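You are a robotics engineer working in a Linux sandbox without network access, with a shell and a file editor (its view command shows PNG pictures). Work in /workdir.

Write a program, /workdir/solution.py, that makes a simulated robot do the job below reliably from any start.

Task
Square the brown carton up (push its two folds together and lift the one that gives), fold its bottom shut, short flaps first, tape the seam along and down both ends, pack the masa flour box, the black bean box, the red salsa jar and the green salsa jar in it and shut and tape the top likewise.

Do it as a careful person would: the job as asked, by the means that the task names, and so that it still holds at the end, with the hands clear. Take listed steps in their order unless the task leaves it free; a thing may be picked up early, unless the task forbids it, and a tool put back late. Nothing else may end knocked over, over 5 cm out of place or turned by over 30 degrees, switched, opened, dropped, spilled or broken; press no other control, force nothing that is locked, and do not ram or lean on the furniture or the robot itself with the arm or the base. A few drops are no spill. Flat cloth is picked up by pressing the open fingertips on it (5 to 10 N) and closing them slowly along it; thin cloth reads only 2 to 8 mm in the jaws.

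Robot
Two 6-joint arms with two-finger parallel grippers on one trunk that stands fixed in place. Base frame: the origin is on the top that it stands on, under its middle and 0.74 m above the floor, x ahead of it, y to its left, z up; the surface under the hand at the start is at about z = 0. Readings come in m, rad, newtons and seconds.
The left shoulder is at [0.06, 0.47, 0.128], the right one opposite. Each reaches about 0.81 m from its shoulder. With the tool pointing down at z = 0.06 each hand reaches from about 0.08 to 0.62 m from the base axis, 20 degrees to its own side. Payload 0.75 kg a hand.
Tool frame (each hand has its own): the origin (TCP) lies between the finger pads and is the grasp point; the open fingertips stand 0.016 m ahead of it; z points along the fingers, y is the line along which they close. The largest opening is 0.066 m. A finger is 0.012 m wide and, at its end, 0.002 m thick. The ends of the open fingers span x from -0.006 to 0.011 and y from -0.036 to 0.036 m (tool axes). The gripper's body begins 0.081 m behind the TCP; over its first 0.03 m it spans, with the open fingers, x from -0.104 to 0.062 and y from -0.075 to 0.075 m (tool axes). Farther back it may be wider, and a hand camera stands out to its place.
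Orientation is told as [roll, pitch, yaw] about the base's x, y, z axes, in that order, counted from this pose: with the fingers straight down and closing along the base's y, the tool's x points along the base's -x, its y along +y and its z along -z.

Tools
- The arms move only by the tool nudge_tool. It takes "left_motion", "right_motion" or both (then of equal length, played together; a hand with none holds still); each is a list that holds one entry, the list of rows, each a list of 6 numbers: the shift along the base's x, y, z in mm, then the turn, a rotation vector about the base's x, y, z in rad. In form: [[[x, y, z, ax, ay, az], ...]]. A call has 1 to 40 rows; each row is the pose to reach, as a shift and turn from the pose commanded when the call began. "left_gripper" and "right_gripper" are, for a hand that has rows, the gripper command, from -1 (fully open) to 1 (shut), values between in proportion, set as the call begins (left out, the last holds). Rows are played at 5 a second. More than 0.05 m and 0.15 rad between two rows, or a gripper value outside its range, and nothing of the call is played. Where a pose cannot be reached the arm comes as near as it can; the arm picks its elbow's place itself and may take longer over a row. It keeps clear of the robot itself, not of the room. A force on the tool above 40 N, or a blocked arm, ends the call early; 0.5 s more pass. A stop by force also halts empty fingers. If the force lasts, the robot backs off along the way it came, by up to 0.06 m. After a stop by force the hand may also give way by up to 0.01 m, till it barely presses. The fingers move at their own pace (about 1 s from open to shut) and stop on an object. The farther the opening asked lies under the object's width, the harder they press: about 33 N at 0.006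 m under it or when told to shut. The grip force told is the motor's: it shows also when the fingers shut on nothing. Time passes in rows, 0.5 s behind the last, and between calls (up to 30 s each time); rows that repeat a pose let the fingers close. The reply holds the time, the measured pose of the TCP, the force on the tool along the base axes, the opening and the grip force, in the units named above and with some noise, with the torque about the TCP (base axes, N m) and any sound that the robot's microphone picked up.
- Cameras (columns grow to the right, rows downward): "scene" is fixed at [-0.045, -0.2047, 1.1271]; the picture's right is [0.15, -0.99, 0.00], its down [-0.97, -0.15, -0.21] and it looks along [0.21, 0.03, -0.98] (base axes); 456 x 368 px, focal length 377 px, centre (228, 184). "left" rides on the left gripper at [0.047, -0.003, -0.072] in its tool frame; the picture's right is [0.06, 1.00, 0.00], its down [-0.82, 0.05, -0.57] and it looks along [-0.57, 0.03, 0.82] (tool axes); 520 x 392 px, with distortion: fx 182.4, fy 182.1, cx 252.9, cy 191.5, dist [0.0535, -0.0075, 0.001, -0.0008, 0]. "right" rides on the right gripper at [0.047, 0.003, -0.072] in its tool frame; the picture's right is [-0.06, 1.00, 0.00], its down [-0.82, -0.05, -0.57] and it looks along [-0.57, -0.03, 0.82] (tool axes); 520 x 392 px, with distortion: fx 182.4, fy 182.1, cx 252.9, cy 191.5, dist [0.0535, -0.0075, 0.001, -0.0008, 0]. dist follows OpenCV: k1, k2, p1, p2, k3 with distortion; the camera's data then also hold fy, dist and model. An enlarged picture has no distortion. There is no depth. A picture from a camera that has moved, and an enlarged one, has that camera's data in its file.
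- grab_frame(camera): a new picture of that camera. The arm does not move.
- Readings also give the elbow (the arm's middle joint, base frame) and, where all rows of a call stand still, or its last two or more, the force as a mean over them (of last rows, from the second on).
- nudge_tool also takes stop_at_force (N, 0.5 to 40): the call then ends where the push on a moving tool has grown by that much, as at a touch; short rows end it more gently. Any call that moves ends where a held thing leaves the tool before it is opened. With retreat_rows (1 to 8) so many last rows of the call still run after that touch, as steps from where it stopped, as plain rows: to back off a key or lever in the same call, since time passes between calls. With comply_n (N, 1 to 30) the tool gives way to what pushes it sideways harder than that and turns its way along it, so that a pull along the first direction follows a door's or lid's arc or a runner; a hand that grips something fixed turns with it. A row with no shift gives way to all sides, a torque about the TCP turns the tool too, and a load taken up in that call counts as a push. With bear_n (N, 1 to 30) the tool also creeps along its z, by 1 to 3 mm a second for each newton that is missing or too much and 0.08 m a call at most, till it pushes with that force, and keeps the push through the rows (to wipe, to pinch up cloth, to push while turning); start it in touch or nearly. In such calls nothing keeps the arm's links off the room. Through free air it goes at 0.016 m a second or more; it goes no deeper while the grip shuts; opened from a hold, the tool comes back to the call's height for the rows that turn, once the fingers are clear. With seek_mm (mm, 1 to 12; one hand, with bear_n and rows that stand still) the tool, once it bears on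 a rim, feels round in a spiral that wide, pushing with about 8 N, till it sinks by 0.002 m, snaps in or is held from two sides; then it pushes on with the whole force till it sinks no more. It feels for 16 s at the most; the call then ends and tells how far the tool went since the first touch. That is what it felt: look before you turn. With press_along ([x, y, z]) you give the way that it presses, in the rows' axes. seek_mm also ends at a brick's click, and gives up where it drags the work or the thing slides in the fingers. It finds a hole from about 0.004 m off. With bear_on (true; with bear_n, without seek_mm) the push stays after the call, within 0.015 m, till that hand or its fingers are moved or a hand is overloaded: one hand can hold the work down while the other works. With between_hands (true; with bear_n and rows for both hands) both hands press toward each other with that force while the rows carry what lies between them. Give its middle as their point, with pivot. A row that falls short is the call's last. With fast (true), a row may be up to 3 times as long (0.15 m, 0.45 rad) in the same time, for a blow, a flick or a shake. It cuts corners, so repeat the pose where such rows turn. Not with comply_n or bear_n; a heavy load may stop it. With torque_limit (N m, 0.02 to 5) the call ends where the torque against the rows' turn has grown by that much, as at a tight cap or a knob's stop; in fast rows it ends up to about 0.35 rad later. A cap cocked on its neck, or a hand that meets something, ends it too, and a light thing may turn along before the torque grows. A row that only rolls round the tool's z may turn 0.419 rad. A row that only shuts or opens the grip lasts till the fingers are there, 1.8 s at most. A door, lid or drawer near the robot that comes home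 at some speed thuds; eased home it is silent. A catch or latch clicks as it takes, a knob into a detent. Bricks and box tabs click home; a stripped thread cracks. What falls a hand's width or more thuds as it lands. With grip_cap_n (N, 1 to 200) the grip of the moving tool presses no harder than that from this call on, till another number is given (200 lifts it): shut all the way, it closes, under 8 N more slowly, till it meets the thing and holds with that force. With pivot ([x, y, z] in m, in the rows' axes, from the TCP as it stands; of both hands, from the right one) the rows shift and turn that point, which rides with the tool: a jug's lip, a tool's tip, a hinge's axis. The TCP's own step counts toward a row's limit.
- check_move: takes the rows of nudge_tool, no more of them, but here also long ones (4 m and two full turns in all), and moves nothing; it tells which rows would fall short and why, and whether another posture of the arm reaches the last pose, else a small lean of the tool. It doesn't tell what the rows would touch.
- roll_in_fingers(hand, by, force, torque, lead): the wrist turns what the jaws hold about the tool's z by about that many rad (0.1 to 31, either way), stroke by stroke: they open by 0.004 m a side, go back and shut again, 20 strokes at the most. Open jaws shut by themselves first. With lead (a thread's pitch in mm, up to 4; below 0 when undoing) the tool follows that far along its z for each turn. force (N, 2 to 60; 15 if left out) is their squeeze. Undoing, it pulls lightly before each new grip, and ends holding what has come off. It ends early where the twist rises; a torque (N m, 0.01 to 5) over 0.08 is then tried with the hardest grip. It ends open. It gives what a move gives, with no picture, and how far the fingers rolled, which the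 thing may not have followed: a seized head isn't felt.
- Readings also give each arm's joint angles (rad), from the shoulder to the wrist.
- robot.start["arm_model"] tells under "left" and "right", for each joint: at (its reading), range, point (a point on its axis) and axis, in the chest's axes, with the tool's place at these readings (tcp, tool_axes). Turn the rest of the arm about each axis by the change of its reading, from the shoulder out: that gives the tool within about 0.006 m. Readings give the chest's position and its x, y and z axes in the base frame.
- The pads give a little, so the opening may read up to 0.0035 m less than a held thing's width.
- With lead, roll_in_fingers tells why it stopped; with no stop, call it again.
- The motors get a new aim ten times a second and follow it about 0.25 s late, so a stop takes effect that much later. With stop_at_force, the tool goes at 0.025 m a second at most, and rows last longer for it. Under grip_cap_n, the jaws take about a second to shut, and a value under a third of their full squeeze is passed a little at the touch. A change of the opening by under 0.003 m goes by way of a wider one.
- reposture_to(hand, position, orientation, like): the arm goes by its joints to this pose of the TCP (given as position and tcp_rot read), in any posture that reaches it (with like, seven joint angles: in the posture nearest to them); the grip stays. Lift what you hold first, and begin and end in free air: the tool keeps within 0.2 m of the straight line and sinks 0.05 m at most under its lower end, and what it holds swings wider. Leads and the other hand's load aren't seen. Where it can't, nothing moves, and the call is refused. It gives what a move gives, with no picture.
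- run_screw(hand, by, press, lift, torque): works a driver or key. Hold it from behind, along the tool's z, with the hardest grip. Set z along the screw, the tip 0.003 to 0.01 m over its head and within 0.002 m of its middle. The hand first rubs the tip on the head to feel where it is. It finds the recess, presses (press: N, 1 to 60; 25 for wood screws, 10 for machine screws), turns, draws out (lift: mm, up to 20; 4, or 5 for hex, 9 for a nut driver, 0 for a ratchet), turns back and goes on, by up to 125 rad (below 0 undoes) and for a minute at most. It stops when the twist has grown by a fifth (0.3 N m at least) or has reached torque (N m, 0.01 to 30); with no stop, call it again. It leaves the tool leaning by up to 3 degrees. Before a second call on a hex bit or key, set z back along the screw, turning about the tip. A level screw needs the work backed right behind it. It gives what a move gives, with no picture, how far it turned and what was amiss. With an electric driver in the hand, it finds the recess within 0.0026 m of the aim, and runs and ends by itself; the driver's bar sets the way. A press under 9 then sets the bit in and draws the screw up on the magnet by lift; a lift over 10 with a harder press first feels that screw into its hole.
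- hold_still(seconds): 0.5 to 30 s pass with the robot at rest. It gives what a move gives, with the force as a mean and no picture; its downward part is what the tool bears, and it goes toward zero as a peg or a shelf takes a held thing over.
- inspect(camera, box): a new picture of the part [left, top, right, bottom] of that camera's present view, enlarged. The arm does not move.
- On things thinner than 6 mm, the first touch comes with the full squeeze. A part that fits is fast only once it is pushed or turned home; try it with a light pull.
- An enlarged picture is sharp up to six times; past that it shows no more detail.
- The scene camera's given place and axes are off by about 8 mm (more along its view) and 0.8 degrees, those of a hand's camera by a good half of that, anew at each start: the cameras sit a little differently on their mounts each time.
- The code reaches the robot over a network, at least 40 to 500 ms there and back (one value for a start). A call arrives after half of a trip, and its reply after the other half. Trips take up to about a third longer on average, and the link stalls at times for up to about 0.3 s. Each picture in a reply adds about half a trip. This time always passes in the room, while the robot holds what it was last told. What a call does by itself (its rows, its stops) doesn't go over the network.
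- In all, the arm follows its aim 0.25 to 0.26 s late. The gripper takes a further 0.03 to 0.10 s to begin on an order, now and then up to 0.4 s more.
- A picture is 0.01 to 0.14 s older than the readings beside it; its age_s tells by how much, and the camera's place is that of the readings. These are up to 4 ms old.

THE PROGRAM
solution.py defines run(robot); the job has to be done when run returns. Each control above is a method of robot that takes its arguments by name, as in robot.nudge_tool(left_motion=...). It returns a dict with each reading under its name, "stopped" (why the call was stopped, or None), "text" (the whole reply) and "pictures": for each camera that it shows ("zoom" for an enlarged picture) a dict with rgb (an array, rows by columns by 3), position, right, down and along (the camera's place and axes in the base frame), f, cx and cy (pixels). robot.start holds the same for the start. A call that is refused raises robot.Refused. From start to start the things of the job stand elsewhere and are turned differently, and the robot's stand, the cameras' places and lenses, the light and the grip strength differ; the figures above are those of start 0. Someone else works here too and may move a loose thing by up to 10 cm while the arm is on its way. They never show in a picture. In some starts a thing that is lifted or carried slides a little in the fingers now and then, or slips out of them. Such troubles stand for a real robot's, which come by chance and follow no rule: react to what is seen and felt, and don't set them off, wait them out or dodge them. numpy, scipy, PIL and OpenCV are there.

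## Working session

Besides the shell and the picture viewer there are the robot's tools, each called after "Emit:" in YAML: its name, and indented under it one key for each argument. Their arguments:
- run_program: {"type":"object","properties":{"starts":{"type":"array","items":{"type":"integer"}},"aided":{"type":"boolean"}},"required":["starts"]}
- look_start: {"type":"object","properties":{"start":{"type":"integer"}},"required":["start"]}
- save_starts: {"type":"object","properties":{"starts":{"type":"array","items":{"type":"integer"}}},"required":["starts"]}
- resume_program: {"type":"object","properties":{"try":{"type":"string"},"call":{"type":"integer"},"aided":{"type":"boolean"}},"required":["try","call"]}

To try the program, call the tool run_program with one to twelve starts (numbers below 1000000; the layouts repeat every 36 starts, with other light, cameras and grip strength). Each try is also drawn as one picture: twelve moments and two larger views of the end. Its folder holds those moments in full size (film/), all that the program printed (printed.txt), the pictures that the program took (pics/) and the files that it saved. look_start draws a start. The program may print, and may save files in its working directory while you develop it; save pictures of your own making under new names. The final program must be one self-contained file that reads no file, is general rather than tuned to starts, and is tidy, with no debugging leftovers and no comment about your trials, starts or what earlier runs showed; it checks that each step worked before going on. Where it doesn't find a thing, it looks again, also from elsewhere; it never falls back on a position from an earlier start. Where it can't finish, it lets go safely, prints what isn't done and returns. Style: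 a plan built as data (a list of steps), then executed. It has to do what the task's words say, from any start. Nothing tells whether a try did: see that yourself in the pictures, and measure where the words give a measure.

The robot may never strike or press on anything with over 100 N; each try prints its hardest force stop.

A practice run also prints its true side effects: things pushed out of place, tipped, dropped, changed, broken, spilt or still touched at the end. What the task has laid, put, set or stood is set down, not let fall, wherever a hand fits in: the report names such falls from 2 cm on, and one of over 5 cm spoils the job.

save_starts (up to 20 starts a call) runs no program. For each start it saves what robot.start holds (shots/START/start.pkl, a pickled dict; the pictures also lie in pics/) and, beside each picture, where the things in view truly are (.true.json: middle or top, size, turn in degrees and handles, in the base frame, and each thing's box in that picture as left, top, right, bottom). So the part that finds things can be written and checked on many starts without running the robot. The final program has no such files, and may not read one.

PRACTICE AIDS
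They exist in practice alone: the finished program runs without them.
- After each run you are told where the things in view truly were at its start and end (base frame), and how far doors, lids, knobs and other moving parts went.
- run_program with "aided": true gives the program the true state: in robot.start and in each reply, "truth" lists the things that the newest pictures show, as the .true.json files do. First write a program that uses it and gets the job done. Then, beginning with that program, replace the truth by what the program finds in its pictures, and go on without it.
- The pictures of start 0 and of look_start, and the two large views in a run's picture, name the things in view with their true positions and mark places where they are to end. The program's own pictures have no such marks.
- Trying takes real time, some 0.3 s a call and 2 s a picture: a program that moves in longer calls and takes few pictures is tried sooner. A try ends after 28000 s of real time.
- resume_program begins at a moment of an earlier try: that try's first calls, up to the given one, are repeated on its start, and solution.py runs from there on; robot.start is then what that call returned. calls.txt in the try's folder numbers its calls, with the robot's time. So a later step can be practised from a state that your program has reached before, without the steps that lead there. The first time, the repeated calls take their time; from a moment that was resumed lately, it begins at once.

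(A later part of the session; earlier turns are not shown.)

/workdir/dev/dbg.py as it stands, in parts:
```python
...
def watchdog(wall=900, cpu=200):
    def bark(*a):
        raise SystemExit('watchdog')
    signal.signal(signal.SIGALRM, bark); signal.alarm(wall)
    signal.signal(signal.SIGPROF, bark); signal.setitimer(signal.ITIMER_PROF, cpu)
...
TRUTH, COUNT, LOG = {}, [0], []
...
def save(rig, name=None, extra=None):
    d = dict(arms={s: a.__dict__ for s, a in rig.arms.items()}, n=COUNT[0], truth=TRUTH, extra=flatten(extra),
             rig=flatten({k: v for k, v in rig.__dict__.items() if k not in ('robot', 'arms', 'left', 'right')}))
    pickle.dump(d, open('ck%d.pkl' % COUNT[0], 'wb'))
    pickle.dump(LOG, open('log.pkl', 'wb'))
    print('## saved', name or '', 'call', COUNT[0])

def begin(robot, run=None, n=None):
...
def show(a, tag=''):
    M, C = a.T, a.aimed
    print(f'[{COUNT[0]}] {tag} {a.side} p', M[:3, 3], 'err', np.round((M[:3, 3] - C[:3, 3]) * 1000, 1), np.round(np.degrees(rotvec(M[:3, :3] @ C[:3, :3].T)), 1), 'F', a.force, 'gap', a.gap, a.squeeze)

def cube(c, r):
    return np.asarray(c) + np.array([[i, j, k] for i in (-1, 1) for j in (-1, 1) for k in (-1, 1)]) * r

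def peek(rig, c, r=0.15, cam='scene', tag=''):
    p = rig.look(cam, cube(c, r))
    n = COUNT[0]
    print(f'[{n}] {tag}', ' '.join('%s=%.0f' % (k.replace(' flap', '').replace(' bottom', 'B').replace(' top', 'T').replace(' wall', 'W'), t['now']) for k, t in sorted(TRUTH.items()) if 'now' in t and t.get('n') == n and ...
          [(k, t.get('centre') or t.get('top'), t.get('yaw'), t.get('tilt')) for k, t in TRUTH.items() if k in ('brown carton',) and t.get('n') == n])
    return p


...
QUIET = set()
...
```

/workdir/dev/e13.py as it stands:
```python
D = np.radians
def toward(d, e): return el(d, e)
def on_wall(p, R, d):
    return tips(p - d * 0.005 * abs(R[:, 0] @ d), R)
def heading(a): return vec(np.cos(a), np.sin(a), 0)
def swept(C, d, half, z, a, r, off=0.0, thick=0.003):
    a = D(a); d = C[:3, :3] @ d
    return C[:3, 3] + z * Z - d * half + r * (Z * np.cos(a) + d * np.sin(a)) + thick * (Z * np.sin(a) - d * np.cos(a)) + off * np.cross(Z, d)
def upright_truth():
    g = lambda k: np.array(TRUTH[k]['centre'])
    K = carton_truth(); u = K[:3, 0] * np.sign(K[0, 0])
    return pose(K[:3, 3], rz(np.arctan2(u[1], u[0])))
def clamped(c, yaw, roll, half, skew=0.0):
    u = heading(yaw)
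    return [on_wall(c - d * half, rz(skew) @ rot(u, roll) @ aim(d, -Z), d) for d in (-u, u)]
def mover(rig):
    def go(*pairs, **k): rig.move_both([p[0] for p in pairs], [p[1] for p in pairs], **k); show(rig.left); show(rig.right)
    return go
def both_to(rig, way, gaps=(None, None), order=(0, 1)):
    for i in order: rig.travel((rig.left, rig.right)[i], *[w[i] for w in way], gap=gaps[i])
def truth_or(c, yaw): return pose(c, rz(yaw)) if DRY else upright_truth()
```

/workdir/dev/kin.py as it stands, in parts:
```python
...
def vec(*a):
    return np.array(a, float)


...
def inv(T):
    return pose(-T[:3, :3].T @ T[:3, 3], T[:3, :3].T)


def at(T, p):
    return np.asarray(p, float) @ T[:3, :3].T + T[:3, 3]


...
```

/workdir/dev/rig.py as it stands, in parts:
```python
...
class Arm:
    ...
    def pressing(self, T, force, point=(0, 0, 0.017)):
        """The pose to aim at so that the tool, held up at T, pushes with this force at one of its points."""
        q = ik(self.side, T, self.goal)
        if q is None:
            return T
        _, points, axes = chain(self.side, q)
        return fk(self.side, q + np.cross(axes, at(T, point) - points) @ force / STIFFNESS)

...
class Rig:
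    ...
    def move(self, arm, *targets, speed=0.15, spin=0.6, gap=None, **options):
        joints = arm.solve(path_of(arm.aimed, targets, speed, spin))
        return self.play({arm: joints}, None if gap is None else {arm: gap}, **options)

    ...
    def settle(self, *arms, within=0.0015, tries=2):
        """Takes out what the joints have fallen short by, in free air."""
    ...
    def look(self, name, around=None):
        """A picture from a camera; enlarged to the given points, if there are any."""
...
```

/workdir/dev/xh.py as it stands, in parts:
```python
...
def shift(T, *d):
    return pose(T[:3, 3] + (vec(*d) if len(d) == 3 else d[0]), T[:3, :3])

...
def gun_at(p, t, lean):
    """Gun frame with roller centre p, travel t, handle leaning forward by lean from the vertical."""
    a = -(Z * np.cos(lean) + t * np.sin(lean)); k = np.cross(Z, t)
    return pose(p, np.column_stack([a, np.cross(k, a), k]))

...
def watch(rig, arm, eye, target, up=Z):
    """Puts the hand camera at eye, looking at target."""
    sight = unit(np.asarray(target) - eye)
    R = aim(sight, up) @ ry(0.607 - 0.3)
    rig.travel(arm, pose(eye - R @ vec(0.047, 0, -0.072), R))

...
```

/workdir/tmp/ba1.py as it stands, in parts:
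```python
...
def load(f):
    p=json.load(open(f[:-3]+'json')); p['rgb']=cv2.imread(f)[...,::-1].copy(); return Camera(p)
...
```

```bash
cd /workdir; cat shots/0/pics/000_scene.true.json | python3 -c "
import json,sys
d=json.load(sys.stdin)
for t in (d if isinstance(d,list) else d.get('things',d)): print(t)
"; cat dev/calib.py dev/cam.py; cat dry.py mont.py mk.sh lib.py
```

```text
{'name': 'masa flour box', 'centre': [0.235, 0.176, 0.038], 'size': [0.085, 0.045, 0.075], 'yaw': 149.0, 'tilt': 0, 'foot_top_z': [0.0, 0.075], 'box': [97, 134, 134, 171]}
{'name': 'brown carton inside', 'top': [0.012, -0.191, 0.079], 'size': [0.198, 0.138], 'yaw': -89.0}
{'name': 'black bean box', 'centre': [0.312, -0.132, 0.033], 'size': [0.07, 0.04, 0.065], 'yaw': 86.0, 'tilt': 0, 'foot_top_z': [0.0, 0.065], 'box': [208, 133, 234, 156]}
{'name': 'red salsa jar', 'centre': [0.41, 0.084, 0.036], 'size': [0.054, 0.054, 0.072], 'yaw': 130.0, 'tilt': 0, 'foot_top_z': [0.0, 0.072], 'box': [147, 91, 168, 116]}
{'name': 'green salsa jar', 'centre': [0.223, -0.033, 0.036], 'size': [0.054, 0.054, 0.072], 'yaw': 179.0, 'tilt': 0, 'foot_top_z': [0.0, 0.072], 'box': [173, 156, 194, 179]}
{'name': 'red tape gun', 'centre': [0.328, -0.435, 0.029], 'size': [0.307, 0.125, 0.058], 'yaw': -87.0, 'tilt': 0, 'foot_top_z': [0.0, 0.058], 'handles': [[0.305, -0.343, 0.029]], 'box': [270, 134, 366, 182]}
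{'name': 'brown carton back top flap', 'centre': [0.147, -0.339, 0.011], 'handles': [[0.177, -0.339, 0.011]], 'moves': 'turns', 'axis': [-0.01, 1.0, 0.0], 'pivot': [0.109, -0.34, 0.011], 'now': 0.0, 'shut_open': [90.0, 0.0], 'box': [246, 192, 317, 227]}
{'name': 'brown carton back wall', 'centre': [0.058, -0.34, 0.011], 'moves': 'turns', 'axis': [-1.0, -0.01, 0.0], 'pivot': [0.059, -0.445, 0.009], 'now': 178.0, 'shut_open': [90.0, 0.0], 'box': [240, 217, 310, 262]}
{'name': 'brown carton front top flap', 'centre': [0.145, -0.189, 0.002], 'handles': [[0.175, -0.189, 0.002]], 'moves': 'turns', 'axis': [0.01, -1.0, 0.0], 'pivot': [0.107, -0.19, 0.002], 'now': 0.0, 'shut_open': [90.0, 0.0], 'box': [200, 186, 249, 217]}
{'name': 'brown carton left top flap', 'centre': [0.141, -0.159, 0.008], 'handles': [[0.171, -0.159, 0.008]], 'moves': 'turns', 'axis': [-0.01, 1.0, -0.03], 'pivot': [0.103, -0.16, 0.008], 'now': 0.0, 'shut_open': [90.0, 0.0], 'box': [196, 187, 247, 218]}
{'name': 'brown carton back bottom flap', 'centre': [-0.031, -0.341, 0.011], 'handles': [[-0.06, -0.376, 0.011]], 'moves': 'turns', 'axis': [0.01, -1.0, 0.0], 'pivot': [0.007, -0.341, 0.011], 'now': 0.0, 'shut_open': [90.0, 0.0], 'box': [238, 252, 311, 288]}
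{'name': 'carton leaflet', 'centre': [0.603, -0.216, 0.133], 'size': [0.42, 0.193, 0.265], 'yaw': -76.0, 'tilt': 0, 'foot_top_z': [0.0, 0.265], 'box': [188, 0, 345, 100]}
{'name': 'brown carton left wall', 'centre': [0.056, -0.16, 0.008], 'moves': 'turns', 'axis': [-1.0, -0.01, 0.0], 'pivot': [0.057, -0.235, 0.009], 'now': 2.0, 'shut_open': [90.0, 0.0], 'box': [189, 211, 244, 250]}


def twist(x):
    return pose(x[:3], Rot.from_rotvec(x[3:6]).as_matrix())


def corners(middle, half):
    return np.asarray(middle) + np.array([[i, j, k] for i in (-1, 1) for j in (-1, 1) for k in (-1, 1)]) * half


def grey(rgb):
    return cv2.cvtColor(rgb, cv2.COLOR_RGB2GRAY)


def sheet_map(camera, sheet, size, scale):
    """For each cell of a grid on the plane `sheet`, the pixel that shows it."""
    u, v = np.meshgrid(np.arange(size[0]), np.arange(size[1]))
    grid = np.stack([(u - size[0] / 2) / scale, (v - size[1] / 2) / scale, u * 0], -1)
    return camera.project(at(sheet, grid)).astype(np.float32)


def flatten_on(camera, px):
    return grey(cv2.remap(camera.rgb, px[..., 0], px[..., 1], cv2.INTER_CUBIC))


def match_sheets(a, b):
    """The homography between two flattened views, with the matches that bear it out."""
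    sift = cv2.SIFT_create(contrastThreshold=0.02)
    (ka, da), (kb, db) = (sift.detectAndCompute(cv2.normalize(g, None, 0, 255, cv2.NORM_MINMAX), None) for g in (a, b))
    if min(len(ka), len(kb)) < 10:
        return None
    pairs = [m for m, n in cv2.BFMatcher().knnMatch(da, db, k=2) if m.distance < 0.82 * n.distance]
    if len(pairs) < 10:
        return None
    pa, pb = np.float32([ka[m.queryIdx].pt for m in pairs]), np.float32([kb[m.trainIdx].pt for m in pairs])
    H, good = cv2.findHomography(pa, pb, cv2.RANSAC, 3)
    if H is None or good.sum() < 10 or not 0.3 < np.linalg.det(H[:2, :2]) < 3:
        return None
    return H, pa[good[:, 0] > 0], pb[good[:, 0] > 0]


def sample(field, points):
    points = np.asarray(points, np.float32)
    return np.stack([map_coordinates(field[..., k], points.T[::-1], order=1) for k in range(field.shape[-1])], -1)


def triangulate(cameras, pixels):
    A, b = 0, 0
    for camera, px in zip(cameras, pixels):
        d = camera.rays(px)
        across = np.eye(3) - d[..., :, None] * d[..., None, :]
        A, b = A + across, b + across @ camera.T[:3, 3]
    return np.linalg.solve(A, b[..., None])[..., 0]


def sheet_pose(middle, normal):
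    right = unit(np.cross(Z, normal))
    return pose(middle, np.column_stack([right, np.cross(-normal, right), -normal]))


def locate_sheet(scene, views, guess):
    """The leaflet's plane, from what the scene camera and the hand views see of it."""
    maps = [sheet_map(c, guess, (900, 640), 1000) for c in [scene] + views]
    flats = [flatten_on(c, m) for c, m in zip([scene] + views, maps)]
    middles, normals = [], []
    for view, px, flat in zip(views, maps[1:], flats[1:]):
        found = match_sheets(flats[0], flat)
        if found and len(found[1]) >= 15:
            P = triangulate((scene, view), (sample(maps[0], found[1]), sample(px, found[2])))
            normal = np.linalg.svd(P - P.mean(0), full_matrices=False)[2][2]
            normals.append(normal * np.sign(normal[2]))
            middles.append(P)
    if not middles:
        return None
    return sheet_pose(np.percentile(np.vstack(middles), [3, 97], axis=0).mean(0), unit(np.median(normals, 0)))


def track_sheet(scene, views, sheet):
    """Marks of the leaflet: their scene pixels and, for each view, which of them it shows and where."""
    size = (640, 480)
    maps = [sheet_map(c, sheet, size, 1300) for c in [scene] + views]
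    flats = [flatten_on(c, m) for c, m in zip([scene] + views, maps)]
    model = cv2.GaussianBlur(flats[0].astype(np.float32), (0, 0), 1.5)
    marks = cv2.goodFeaturesToTrack(model[50:-50, 50:-50], 160, 0.03, 17)[:, 0].astype(int) + 50
    seen = []
    for view, px, flat in zip(views, maps[1:], flats[1:]):
        found, ids, places = match_sheets(flats[0], flat), [], []
        if found:
            px = cv2.warpPerspective(px, found[0], size, flags=cv2.INTER_LINEAR | cv2.WARP_INVERSE_MAP)
            image = cv2.GaussianBlur(flatten_on(view, px).astype(np.float32), (0, 0), 1.5)
            for j, (u, v) in enumerate(marks):
                patch = image[v - 22:v + 23, u - 22:u + 23]
                s = cv2.matchTemplate(patch, model[v - 16:v + 17, u - 16:u + 17], cv2.TM_CCOEFF_NORMED)
                b, a = np.unravel_index(s.argmax(), s.shape)
                if s.max() > 0.85 and 0 < min(a, b) and max(a, b) < 12 and patch.min() > 5:
                    da = (s[b, a - 1] - s[b, a + 1]) / 2 / (s[b, a - 1] - 2 * s[b, a] + s[b, a + 1] - 1e-9)
                    db = (s[b - 1, a] - s[b + 1, a]) / 2 / (s[b - 1, a] - 2 * s[b, a] + s[b + 1, a] - 1e-9)
                    ids.append(j)
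                    places.append((u + a - 6 + da, v + b - 6 + db))
        seen.append((ids, sample(px, places)) if len(ids) >= 12 else None)
    return maps[0][marks[:, 1], marks[:, 0]], seen


def adjust(rig, scene, shots, sheet):
    """Fits the joints' zero errors and the cameras' mounts to the views of the leaflet."""
    marks, seen = track_sheet(scene, [view for _, _, view in shots], sheet)
    rays = scene.local_rays(marks)
    used = [(arm, fk(arm.side, raw), raw, view) + s for (arm, raw, view), s in zip(shots, seen) if s]
    spread = np.r_[[0.008] * 3, [0.01] * 3, 1, 1, 1, np.tile(np.r_[[0.03] * 6, [0.003] * 3, [0.005] * 3], 2)]
    first = {'left': 9, 'right': 21}

    def places(x):
        S, L = scene.T @ twist(x[:6]), sheet @ twist(vec(0, 0, x[6], x[7], x[8], 0))
        d = rays @ S[:3, :3].T
        return S[:3, 3] + d * ((L[:3, 3] - S[:3, 3]) @ L[:3, 2] / (d @ L[:3, 2]))[:, None]

    def misfit(x):
        P, out = places(x), []
        for arm, told, raw, view, ids, px in used:
            k, mount = first[arm.side], rig.mounts[arm.side]
            T = fk(arm.side, raw + x[k:k + 6]) @ mount @ twist(x[k + 6:k + 12]) @ inv(told @ mount) @ view.told
            out.append(((view.project(P[ids], T) - px) * 182 / view.K[0, 0] * 4 / np.sqrt(len(ids))).ravel())
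        return np.concatenate(out + [x / spread * 0.08])

    if min(sum(u[0] is arm for u in used) for arm in rig.arms.values()) < 4:
        return None
    fit = least_squares(misfit, np.zeros(33), loss='soft_l1', f_scale=0.2, x_scale=spread.clip(0, 0.03), max_nfev=25)
    return fit.x, np.median(abs(fit.fun)), places(fit.x)[np.unique(np.concatenate([u[4] for u in used]))], len(used)


# Where the hand stands, how it is rolled about its line of sight, and how far that line lies off the camera's axis.
VIEWS = {
    'right': [((0.24, -0.30, 0.30), 0.0, -0.35), ((0.24, -0.42, 0.17), 0.5, 0.40), ((0.30, -0.20, 0.24), -0.4, 0.40),
              ((0.30, -0.05, 0.16), 0.5, 0.35), ((0.20, -0.10, 0.17), -0.5, -0.30), ((0.19, -0.22, 0.14), 0.1, 0.30),
              ((0.20, -0.38, 0.26), -0.3, -0.25)],
    'left': [((0.30, 0.18, 0.24), 0.0, -0.30), ((0.28, 0.02, 0.17), 0.4, -0.30), ((0.24, -0.08, 0.18), -0.5, 0.30),
             ((0.20, -0.02, 0.26), 0.5, 0.35), ((0.17, 0.12, 0.15), -0.4, -0.25), ((0.33, 0.08, 0.14), 0.0, 0.35),
             ((0.26, 0.24, 0.15), 0.5, 0.30)]}
REST = {'left': vec(-0.55, -0.55, 1.95, 0, 1.55, 0), 'right': vec(0.35, -0.75, 2.1, 0, 1.6, 0)}


def view_pose(point, target, roll, off):
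    sight = unit(target - vec(*point) - 0.06 * Z)
    return pose(point, aim(sight, rot(sight, roll) @ -Z) @ ry(0.607 - off))


def calibrate(rig):
    """Learns the true hand and camera poses by looking at the leaflet from many postures."""
    sheet = sheet_pose(vec(0.54, -0.28, 0.13), unit(vec(-2, 0, 1)))
    shots, scene = [], None
    rig.swing({rig.left: REST['left'], rig.right: REST['right']})
    for arm in (rig.right, rig.left):
        for i, (point, roll, off) in enumerate(VIEWS[arm.side]):
            if i == 0 and scene is None:
                scene = rig.look('scene', at(sheet, corners(np.zeros(3), vec(0.32, 0.22, 0.04))))
            q = ik(arm.side, view_pose(point, sheet[:3, 3], roll, off))
            if margin(q) < 0.08:
                continue
            rig.swing({arm: [q, q]})
            around = at(sheet, corners(np.zeros(3), vec(0.26, 0.18, 0))) if arm is rig.left else None
            shots.append((arm, arm.raw, rig.look(arm.side, around)))
            if arm is rig.right and i in (2, 6):
                found = locate_sheet(scene, [s[2] for s in shots], sheet)
                sheet = sheet if found is None else found
        rig.swing({arm: REST[arm.side]})
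    scene = rig.look('scene', at(sheet, corners(np.zeros(3), vec(0.23, 0.17, 0))))
    result = adjust(rig, scene, shots, sheet)
    if result is None or result[1] > 0.2:
        raise Trouble('the leaflet could not be matched for the calibration')
    x, _, rig.leaflet, _ = result
    rig.scene.T = scene.T @ twist(x[:6]) @ inv(scene.T) @ rig.scene.T
    for arm, k in ((rig.left, 9), (rig.right, 21)):
        arm.offset, arm.lens = x[k:k + 6], twist(x[k + 6:k + 12])
        arm.goal = arm.goal + arm.offset
    return result
import cv2
from scipy.ndimage import map_coordinates
from scipy.optimize import least_squares


class Camera:
    """A picture with its lens and its place (columns of T: right, down, along)."""

    def __init__(self, pic, T=None):
        self.rgb = pic.get('rgb')
        self.K = np.array([[pic['f'], 0, pic['cx']], [0, pic.get('fy', pic['f']), pic['cy']], [0, 0, 1]])
        self.dist = np.array(pic.get('dist', np.zeros(5)), float)
        R = Rot.from_matrix(np.column_stack([pic['right'], pic['down'], pic['along']])).as_matrix()
        self.told = pose(pic['position'], R)
        self.T = self.told if T is None else T

    def project(self, points, T=None):
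        p = at(inv(self.T if T is None else T), points)
        x, y = np.moveaxis(p[..., :2] / np.maximum(p[..., 2:], 1e-3), -1, 0)
        k1, k2, p1, p2, _ = self.dist
        r = np.minimum(x * x + y * y, 4.0)
        s = 1 + k1 * r + k2 * r * r
        u = x * s + 2 * p1 * x * y + p2 * (r + 2 * x * x)
        v = y * s + p1 * (r + 2 * y * y) + 2 * p2 * x * y
        return np.stack([self.K[0, 0] * u + self.K[0, 2], self.K[1, 1] * v + self.K[1, 2]], -1) - 0.5

    def local_rays(self, px):
        px = np.asarray(px, float) + 0.5
        n = cv2.undistortPointsIter(px.reshape(-1, 1, 2), self.K, self.dist, None, None, (3, 30, 1e-6)).reshape(px.shape)
        d = np.concatenate([n, np.ones(px.shape[:-1] + (1,))], -1)
        return d / np.linalg.norm(d, axis=-1, keepdims=True)

    def rays(self, px):
        return self.local_rays(px) @ self.T[:3, :3].T

    def on_plane(self, px, z=0.0):
        d = self.rays(px)
        return self.T[:3, 3] + d * (z - self.T[2, 3]) / d[..., 2:]
#!/usr/bin/env python3
"""Kinematic dry run of solution.py (experiments with truth from a checkpoint): reach errors only."""
import sys, os, pickle, numpy as np, runpy, io, contextlib
os.makedirs('/workdir/tmp/dry', exist_ok=True); os.chdir('/workdir/tmp/dry')
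g = {'__name__': 'sol'}; exec(compile(open('/workdir/solution.py').read(), '/workdir/solution.py', 'exec'), g)
start = pickle.load(open('/workdir/shots/0/start.pkl', 'rb'))
class Robot:
    start = start
    class Refused(Exception): pass
def call(self, name, **args):
    g['COUNT'][0] += 1
    if name == 'nudge_tool':
        for a in self.arms.values():
            a.raw = a.goal - a.offset; a.told = g['fk'](a.side, a.raw)
        return {'text': '', 'stopped': None}
    if name == 'reposture_to': return {}
    cam = args.get('camera', 'scene')
    return {'pictures': {cam: start['pictures'][cam], 'zoom': start['pictures'][cam]}, 'text': '', 'stopped': None}
g['Rig'].call = call
g['save'] = lambda *a, **k: None
out = io.StringIO()
try:
    with contextlib.redirect_stdout(out):
        g['run'](Robot())
    print(out.getvalue() if len(sys.argv) > 1 else '\n'.join(l for l in out.getvalue().split('\n') if '~~' in l), '\ndry run OK, calls', g['COUNT'][0])
except BaseException as e:
    import traceback
    print(out.getvalue() if len(sys.argv) > 1 else '')
    print('Error', repr(e), [(f.lineno, f.line[:90]) for f in traceback.extract_tb(e.__traceback__)[1:3]])
#!/usr/bin/env python3
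"""mont.py run pattern cols width [first:last:step] -> tmp/m.png"""
import sys, glob, cv2, numpy as np, os
run = sorted(glob.glob(f'/workdir/runs/{sys.argv[1]}*'))[-1] if sys.argv[1]!='last' else sorted(glob.glob('/workdir/runs/*'))[-1]
fs=[]
for pat in sys.argv[2].split(','):
    fs += glob.glob(f'{run}/pics/*{pat}*.png') if not pat.startswith('/') else glob.glob(f'{run}{pat}')
fs=sorted(set(fs), key=lambda f:(int(''.join(c for c in os.path.basename(f).split('_')[0] if c.isdigit()) or 0),f))
cols, w = int(sys.argv[3]), int(sys.argv[4])
if len(sys.argv) > 5:
    a=sys.argv[5]
    if ':' in a: fs = fs[slice(*[int(x) if x else None for x in a.split(':')])]
    elif '-' in a:
        lo,hi=map(int,a.split('-')); fs=[f for f in fs if lo<=int(os.path.basename(f).split('_')[0])<=hi]
    else: fs=[f for f in fs if int(os.path.basename(f).split('_')[0]) in map(int,a.split(','))]
h = int(w * 0.78)
ims = []
for f in fs:
    im = cv2.resize(cv2.imread(f), (w, h), interpolation=cv2.INTER_AREA)
    cv2.putText(im, os.path.basename(f)[:-4], (3, 14), 0, 0.5, (0, 0, 255), 1)
    ims.append(im)
while len(ims) % cols: ims.append(np.zeros((h, w, 3), np.uint8))
cv2.imwrite('/workdir/tmp/m.png', np.vstack([np.hstack(ims[i:i + cols]) for i in range(0, len(ims), cols)]))
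print(run, len(fs))
#!/bin/bash
cd /workdir/dev; cat kin.py cam.py space.py rig.py calib.py $(cat parts.txt) dbg.py "$@" > ../solution.py; python3 -m py_compile ../solution.py
"""Offline access to the solution's parts."""
import os, signal
_src = ''.join(open('/workdir/dev/' + f).read() for f in ['kin.py', 'cam.py', 'space.py', 'rig.py', 'calib.py'] + open('/workdir/dev/parts.txt').read().split() + ['dbg.py', 'xh.py', 'e13.py'])
exec(compile(_src, 'lib_src', 'exec')); signal.alarm(0); signal.setitimer(signal.ITIMER_PROF, 0)
open('/workdir/tmp/lib_src', 'w').write(_src)
```

```bash
cd /workdir; ./mont.py 038 zoom,left 3 520
```

```text
/workdir/runs/038_start0 9
```

View /workdir/tmp/m.png

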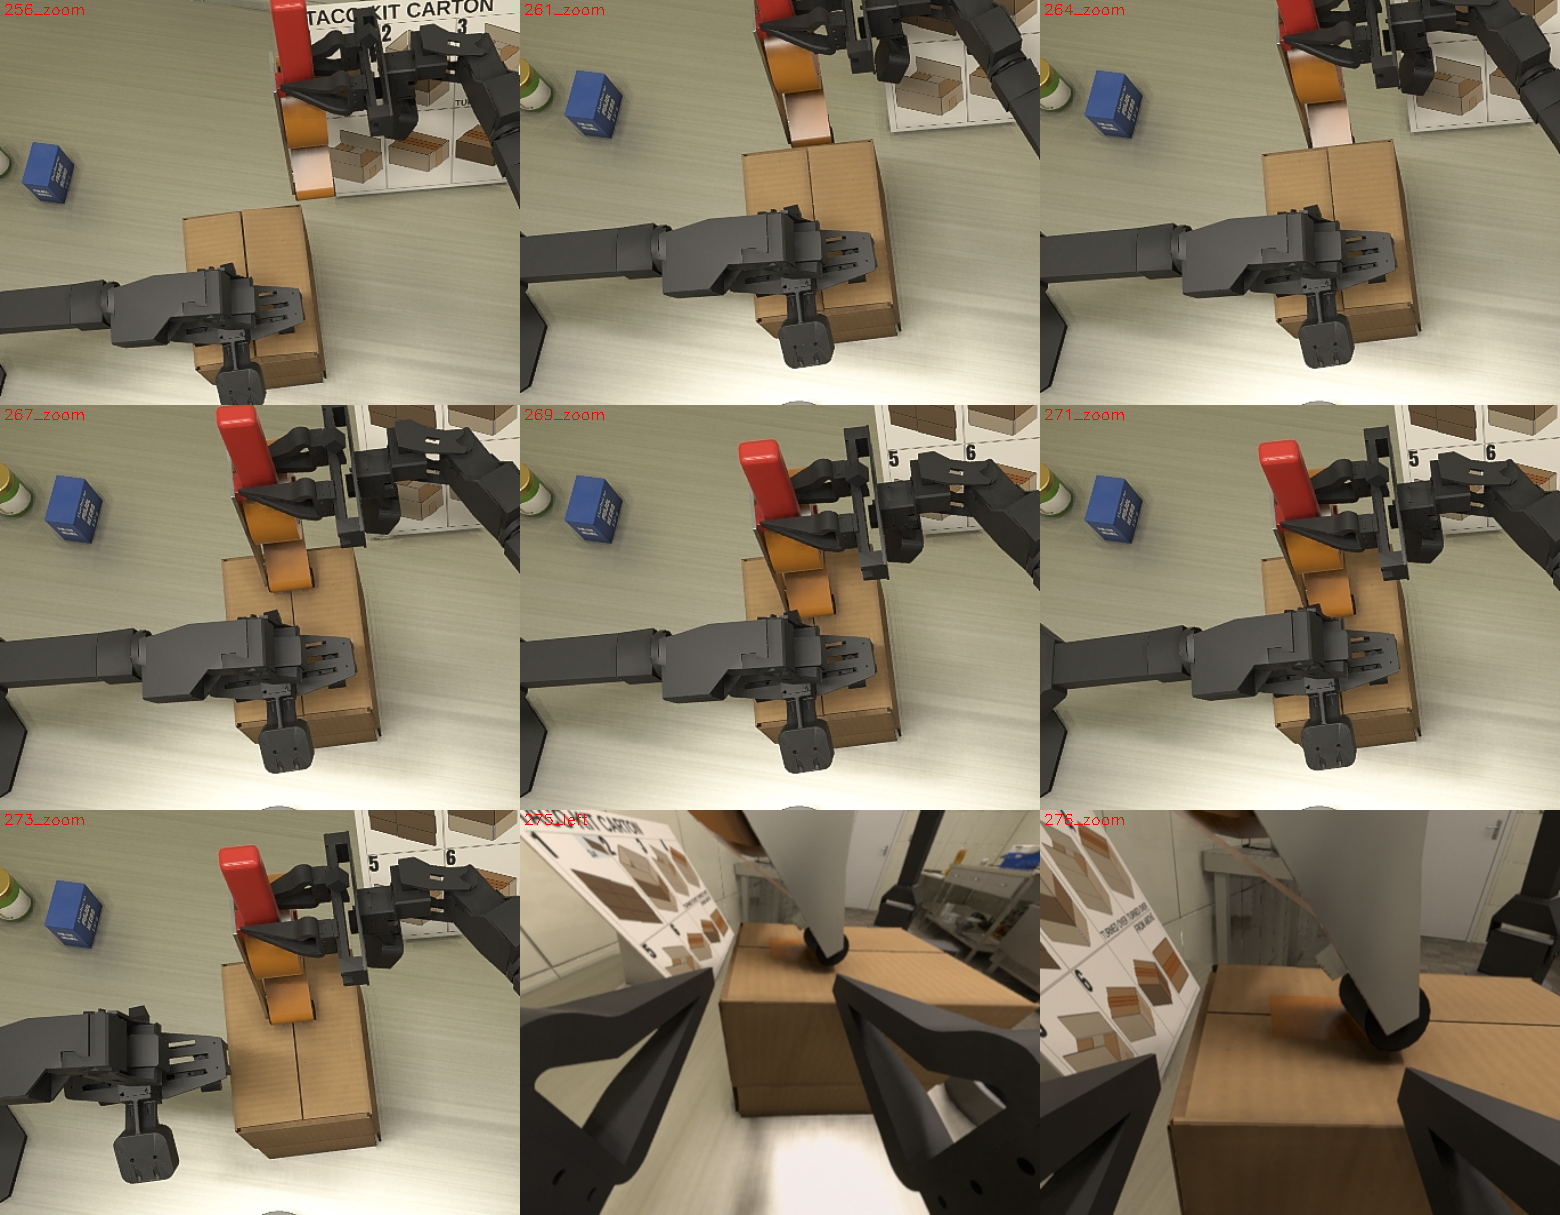

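```bash
cd /workdir/dev; cat > e23.py <<'EOF'
def run(robot):
    watchdog(600)
    rig, (C, H) = begin(robot, 37, 207)
    QUIET.update(['carton', 'red tape gun', 'carton leaflet'])
    L, R = rig.left, rig.right; f, s = C[:3, 0], C[:3, 1]; spot = C[:3, 3]
    rig.boxes['carton'] = (C, vec(0.108, 0.078, 0.055))
    R.burden = vec(-0.06, 0, 0, 0.45)
    rig.move(L, shift(L.aimed, -0.010 * Z), speed=0.05); show(L)
    def g(x, z, lean, F=0, a=90):
        n = f * np.cos(D(a)) + Z * np.sin(D(a))
        G = gun_at(at(C, vec(x, 0.002, z)) - F * 0.001 * (n @ f) * f, -f, D(lean))
        return R.pressing(G @ H, -F * n, inv(H)[:3, 3])
    def go(*w, speed=0.04, look=True):
        rig.move(R, *[g(*p) for p in w], speed=speed, spin=0.4); G = inv(C) @ R.T @ inv(H); print(COUNT[0], '   roller', G[:3, 3], 'tilt %.1f' % np.degrees(G[2, 2]), R.force, R.gap)
        if look: rig.look('right', cube(at(C, G[:3, 3]), 0.05))
    go((0.14, 0.07, -5), (0.135, 0.0, -15), speed=0.1, look=False); rig.settle(R)
    go((0.12, 0.0, -15, 2, 0))
    go((0.12, 0.0, -15, 4.5, 0))
    go((0.12, 0.02, -15, 4.5, 0))
    go((0.12, 0.04, -12, 4.5, 0))
    go((0.12, 0.054, -10, 4, 0), (0.1185, 0.064, -8, 3, 35), (0.113, 0.068, -6, 4, 70))
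    go((0.1, 0.067, -5, 6))
    go((0.08, 0.066, -5, 7))
    go((0.06, 0.066, 0, 7))
    go((0.04, 0.066, 0, 7))
    go((0.025, 0.066, 0, 7))
    peek(rig, spot + 0.05 * Z, 0.17)
    save(rig, extra=(C, H))
    rig.move(L, shift(L.aimed, 0.03 * Z), speed=0.05)
    rig.move(L, shift(L.aimed, 0.07 * Z)); peek(rig, spot + 0.05 * Z, 0.17)
    rig.move(L, shift(L.aimed, 0.04 * Z + 0.16 * s))
    def pl(x=0.0): peek(rig, at(C, vec(x, 0, 0.06)), 0.06, 'left')
    rig.boxes['carton'] = (C, vec(0.125, 0.095, 0.07))
    watch(rig, L, at(C, vec(0.2, 0.18, 0.12)), at(C, vec(0.09, 0, 0.05))); pl(0.09)
    save(rig, extra=(C, H))
    go((0.0, 0.066, 0, 7), look=False); pl(0.05)
    go((-0.03, 0.066, 0, 7), look=False); pl(0.03)
EOF
../mk.sh xh.py e13.py e19.py e23.py; ../dry.py
```

```text
Error Trouble('the left arm cannot reach [ 0.186 -0.016  0.27 ]') [(999, 'rig.move(L, shift(L.aimed, 0.07 * Z)); peek(rig, spot + 0.05 * Z, 0.17)'), (412, 'joints = arm.solve(path_of(arm.aimed, targets, speed, spin))')]
```

```bash
cd /workdir/dev; sed -i 's/shift(L.aimed, 0.07 \* Z)); peek/shift(L.aimed, 0.03 * Z + 0.01 * s)); peek/; s/0.04 \* Z + 0.16 \* s/0.04 * Z + 0.17 * s/' e23.py; ../mk.sh xh.py e13.py e19.py e23.py; ../dry.py
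```

```text
 
dry run OK, calls 240
```

Emit:
resume_program:
  try: "037_start0"
  call: 207
  aided: true

```text
start 0: the program ran to its end; ended at 475 s after 35 calls; force stops 0; side effects: kit carton right top is still touched; kit gun is still touched; picture: runs/043_start0/film.png
truly, at the start (base frame, m): masa flour box middle [0.235, 0.176, 0.038], turned 149.0 degrees; brown carton inside top [0.012, -0.191, 0.079], turned -89.0 degrees; black bean box middle [0.312, -0.132, 0.033], turned 86.0 degrees; red salsa jar middle [0.41, 0.084, 0.036], turned 130.0 degrees; green salsa jar middle [0.223, -0.033, 0.036], turned 179.0 degrees; red tape gun middle [0.328, -0.435, 0.029], turned -87.0 degrees; brown carton back top flap middle [0.147, -0.339, 0.011], turned to 0.0 degrees (shut 90.0, open 0.0); brown carton back wall middle [0.058, -0.34, 0.011], turned to 178.0 degrees (shut 90.0, open 0.0); brown carton front top flap middle [0.145, -0.189, 0.002], turned to 0.0 degrees (shut 90.0, open 0.0); brown carton left top flap middle [0.141, -0.159, 0.008], turned to 0.0 degrees (shut 90.0, open 0.0); brown carton back bottom flap middle [-0.031, -0.341, 0.011], turned to 0.0 degrees (shut 90.0, open 0.0); carton leaflet middle [0.603, -0.216, 0.133], turned -76.0 degrees; brown carton left wall middle [0.056, -0.16, 0.008], turned to 2.0 degrees (shut 90.0, open 0.0)
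truly, at the end (base frame, m): brown carton middle [0.144, 0.058, 0.126], turned -170.0 degrees; brown carton inside top [0.158, -0.018, 0.171], turned -170.0 degrees; black bean box middle [0.423, 0.371, 0.033], turned -179.0 degrees; red salsa jar middle [0.423, 0.58, 0.036], turned -166.0 degrees; green salsa jar middle [0.437, 0.475, 0.036], turned -109.0 degrees; red tape gun middle [0.297, 0.003, 0.333], turned 32.0 degrees; brown carton left bottom flap middle [0.226, -0.006, 0.175], turned to 87.1 degrees (shut 90.0, open 0.0); brown carton left wall middle [0.263, 0.001, 0.127], turned to 90.1 degrees (shut 90.0, open 0.0); brown carton back bottom flap middle [0.167, -0.065, 0.202], turned to 48.6 degrees (shut 90.0, open 0.0); brown carton front bottom flap middle [0.15, 0.028, 0.2], turned to 53.4 degrees (shut 90.0, open 0.0); brown carton left top flap middle [0.263, 0.001, 0.042], turned to 0.2 degrees (shut 90.0, open 0.0); brown carton right bottom flap middle [0.09, -0.03, 0.175], turned to 87.3 degrees (shut 90.0, open 0.0); brown carton back wall middle [0.172, -0.093, 0.127], turned to 89.9 degrees (shut 90.0, open 0.0); brown carton right wall middle [0.053, -0.037, 0.126], turned to 90.1 degrees (shut 90.0, open 0.0); brown carton back top flap middle [0.172, -0.093, 0.038], turned to 0.3 degrees (shut 90.0, open 0.0)
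truly, parts that move: brown carton back top flap turns from 90 (shut) to 0 (open) degrees: 0 at the start, 0 to 0.7 on the way, 0.3 at the end; brown carton back wall turns from 90 (shut) to 0 (open) degrees: 178 at the start, 89.9 to 178 on the way, 89.9 at the end; brown carton front top flap turns from 90 (shut) to 0 (open) degrees: 0 at the start, 0 to 0 on the way, 0 at the end; brown carton left top flap turns from 90 (shut) to 0 (open) degrees: 0 at the start, 0 to 0.2 on the way, 0.2 at the end; brown carton back bottom flap turns from 90 (shut) to 0 (open) degrees: 0 at the start, 0 to 85.6 on the way, 48.6 at the end; brown carton left wall turns from 90 (shut) to 0 (open) degrees: 2 at the start, 2 to 90.1 on the way, 90.1 at the end; brown carton right bottom flap turns from 90 (shut) to 0 (open) degrees: 89.4 at the start, 86.9 to 90 on the way, 87.3 at the end; brown carton front bottom flap turns from 90 (shut) to 0 (open) degrees: 85.3 at the start, 51.4 to 90.3 on the way, 53.4 at the end
[208]  left p [ 0.1863 -0.0159  0.1952] err [-0.2 -0.1 24.8] [-2.9 -0.7 -0.1] F [ 1.4 -6.4 16.8] gap 0.0649 0.1
209    roller [ 0.1328  0.0019 -0.0061] tilt 0.4 [ 3.1  3.  -0.4] 0.0218
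212    roller [0.1199 0.0024 0.0005] tilt 0.1 [19.2 14.6 -3.5] 0.0219
214    roller [0.1176 0.002  0.0011] tilt -0.1 [20.1 14.3 -3. ] 0.0219
216    roller [0.1168 0.003  0.0209] tilt -0.1 [ 3.7  1.6 -8.1] 0.0219
218    roller [0.1164 0.0037 0.0409] tilt 0.1 [ 2.2  0.  -9. ] 0.0219
220    roller [0.1108 0.0016 0.0616] tilt 0.9 [15.5 13.6 -0.2] 0.0219
222    roller [ 0.1095 -0.0029  0.0603] tilt 0.8 [16.5 14.7  1.2] 0.0218
224    roller [ 0.0998 -0.0086  0.0624] tilt 0.4 [16.5 11.3  2. ] 0.0226
226    roller [ 0.0866 -0.014   0.0621] tilt 0.6 [16.2 10.2  2.1] 0.0237
228    roller [ 0.0708 -0.0156  0.0628] tilt 0.6 [16.2  8.2  2.3] 0.0242
230    roller [ 0.0601 -0.0179  0.0635] tilt 0.6 [17.1  6.8  2.3] 0.0249
[232]  backB=85 backW=92 frontB=90 leftB=90 leftW=88 rightB=90 rightW=88 [('brown carton', [0.219, 0.076, 0.126], -163.0, 90)]
## saved  call 232
   !! 233 ['heard: rip']
   !! 234 ['heard: rip']
[235]  backB=49 backW=90 frontB=52 leftB=87 rightB=87 rightT=2 rightW=90 [('brown carton', [0.145, 0.064, 0.127], -164.0, 90)]
[238]  backB=49 backW=90 frontB=52 leftB=87 leftW=90 rightB=87 rightW=90 [('brown carton', [0.144, 0.068, 0.127], -165.0, 90)]
## saved  call 238
239    roller [ 0.0185 -0.0058  0.0678] tilt 0.1 [11.1  8.4  3.2] 0.0221
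[240]  backB=49 backW=90 frontB=51 leftB=87 leftW=90 rightB=87 rightW=90 [('brown carton', [0.144, 0.064, 0.126], -167.0, 90)]
241    roller [-0.0006 -0.0119  0.0667] tilt 0.3 [13.1  8.2  2.5] 0.0228
[242]  backB=49 backW=90 frontB=53 leftB=87 leftW=90 rightB=87 rightW=90 [('brown carton', [0.144, 0.058, 0.126], -170.0, 90)]
```

```bash
cd /workdir; cat runs/$(ls runs | tail -1)/printed.txt; ./mont.py last zoom 4 400
```

```text
[208]  left p [ 0.1863 -0.0159  0.1952] err [-0.2 -0.1 24.8] [-2.9 -0.7 -0.1] F [ 1.4 -6.4 16.8] gap 0.0649 0.1
209    roller [ 0.1328  0.0019 -0.0061] tilt 0.4 [ 3.1  3.  -0.4] 0.0218
212    roller [0.1199 0.0024 0.0005] tilt 0.1 [19.2 14.6 -3.5] 0.0219
214    roller [0.1176 0.002  0.0011] tilt -0.1 [20.1 14.3 -3. ] 0.0219
216    roller [0.1168 0.003  0.0209] tilt -0.1 [ 3.7  1.6 -8.1] 0.0219
218    roller [0.1164 0.0037 0.0409] tilt 0.1 [ 2.2  0.  -9. ] 0.0219
220    roller [0.1108 0.0016 0.0616] tilt 0.9 [15.5 13.6 -0.2] 0.0219
222    roller [ 0.1095 -0.0029  0.0603] tilt 0.8 [16.5 14.7  1.2] 0.0218
224    roller [ 0.0998 -0.0086  0.0624] tilt 0.4 [16.5 11.3  2. ] 0.0226
226    roller [ 0.0866 -0.014   0.0621] tilt 0.6 [16.2 10.2  2.1] 0.0237
228    roller [ 0.0708 -0.0156  0.0628] tilt 0.6 [16.2  8.2  2.3] 0.0242
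230    roller [ 0.0601 -0.0179  0.0635] tilt 0.6 [17.1  6.8  2.3] 0.0249
[232]  backB=85 backW=92 frontB=90 leftB=90 leftW=88 rightB=90 rightW=88 [('brown carton', [0.219, 0.076, 0.126], -163.0, 90)]
## saved  call 232
   !! 233 ['heard: rip']
   !! 234 ['heard: rip']
[235]  backB=49 backW=90 frontB=52 leftB=87 rightB=87 rightT=2 rightW=90 [('brown carton', [0.145, 0.064, 0.127], -164.0, 90)]
[238]  backB=49 backW=90 frontB=52 leftB=87 leftW=90 rightB=87 rightW=90 [('brown carton', [0.144, 0.068, 0.127], -165.0, 90)]
## saved  call 238
239    roller [ 0.0185 -0.0058  0.0678] tilt 0.1 [11.1  8.4  3.2] 0.0221
[240]  backB=49 backW=90 frontB=51 leftB=87 leftW=90 rightB=87 rightW=90 [('brown carton', [0.144, 0.064, 0.126], -167.0, 90)]
241    roller [-0.0006 -0.0119  0.0667] tilt 0.3 [13.1  8.2  2.5] 0.0228
[242]  backB=49 backW=90 frontB=53 leftB=87 leftW=90 rightB=87 rightW=90 [('brown carton', [0.144, 0.058, 0.126], -170.0, 90)]
/workdir/runs/043_start0 16
```

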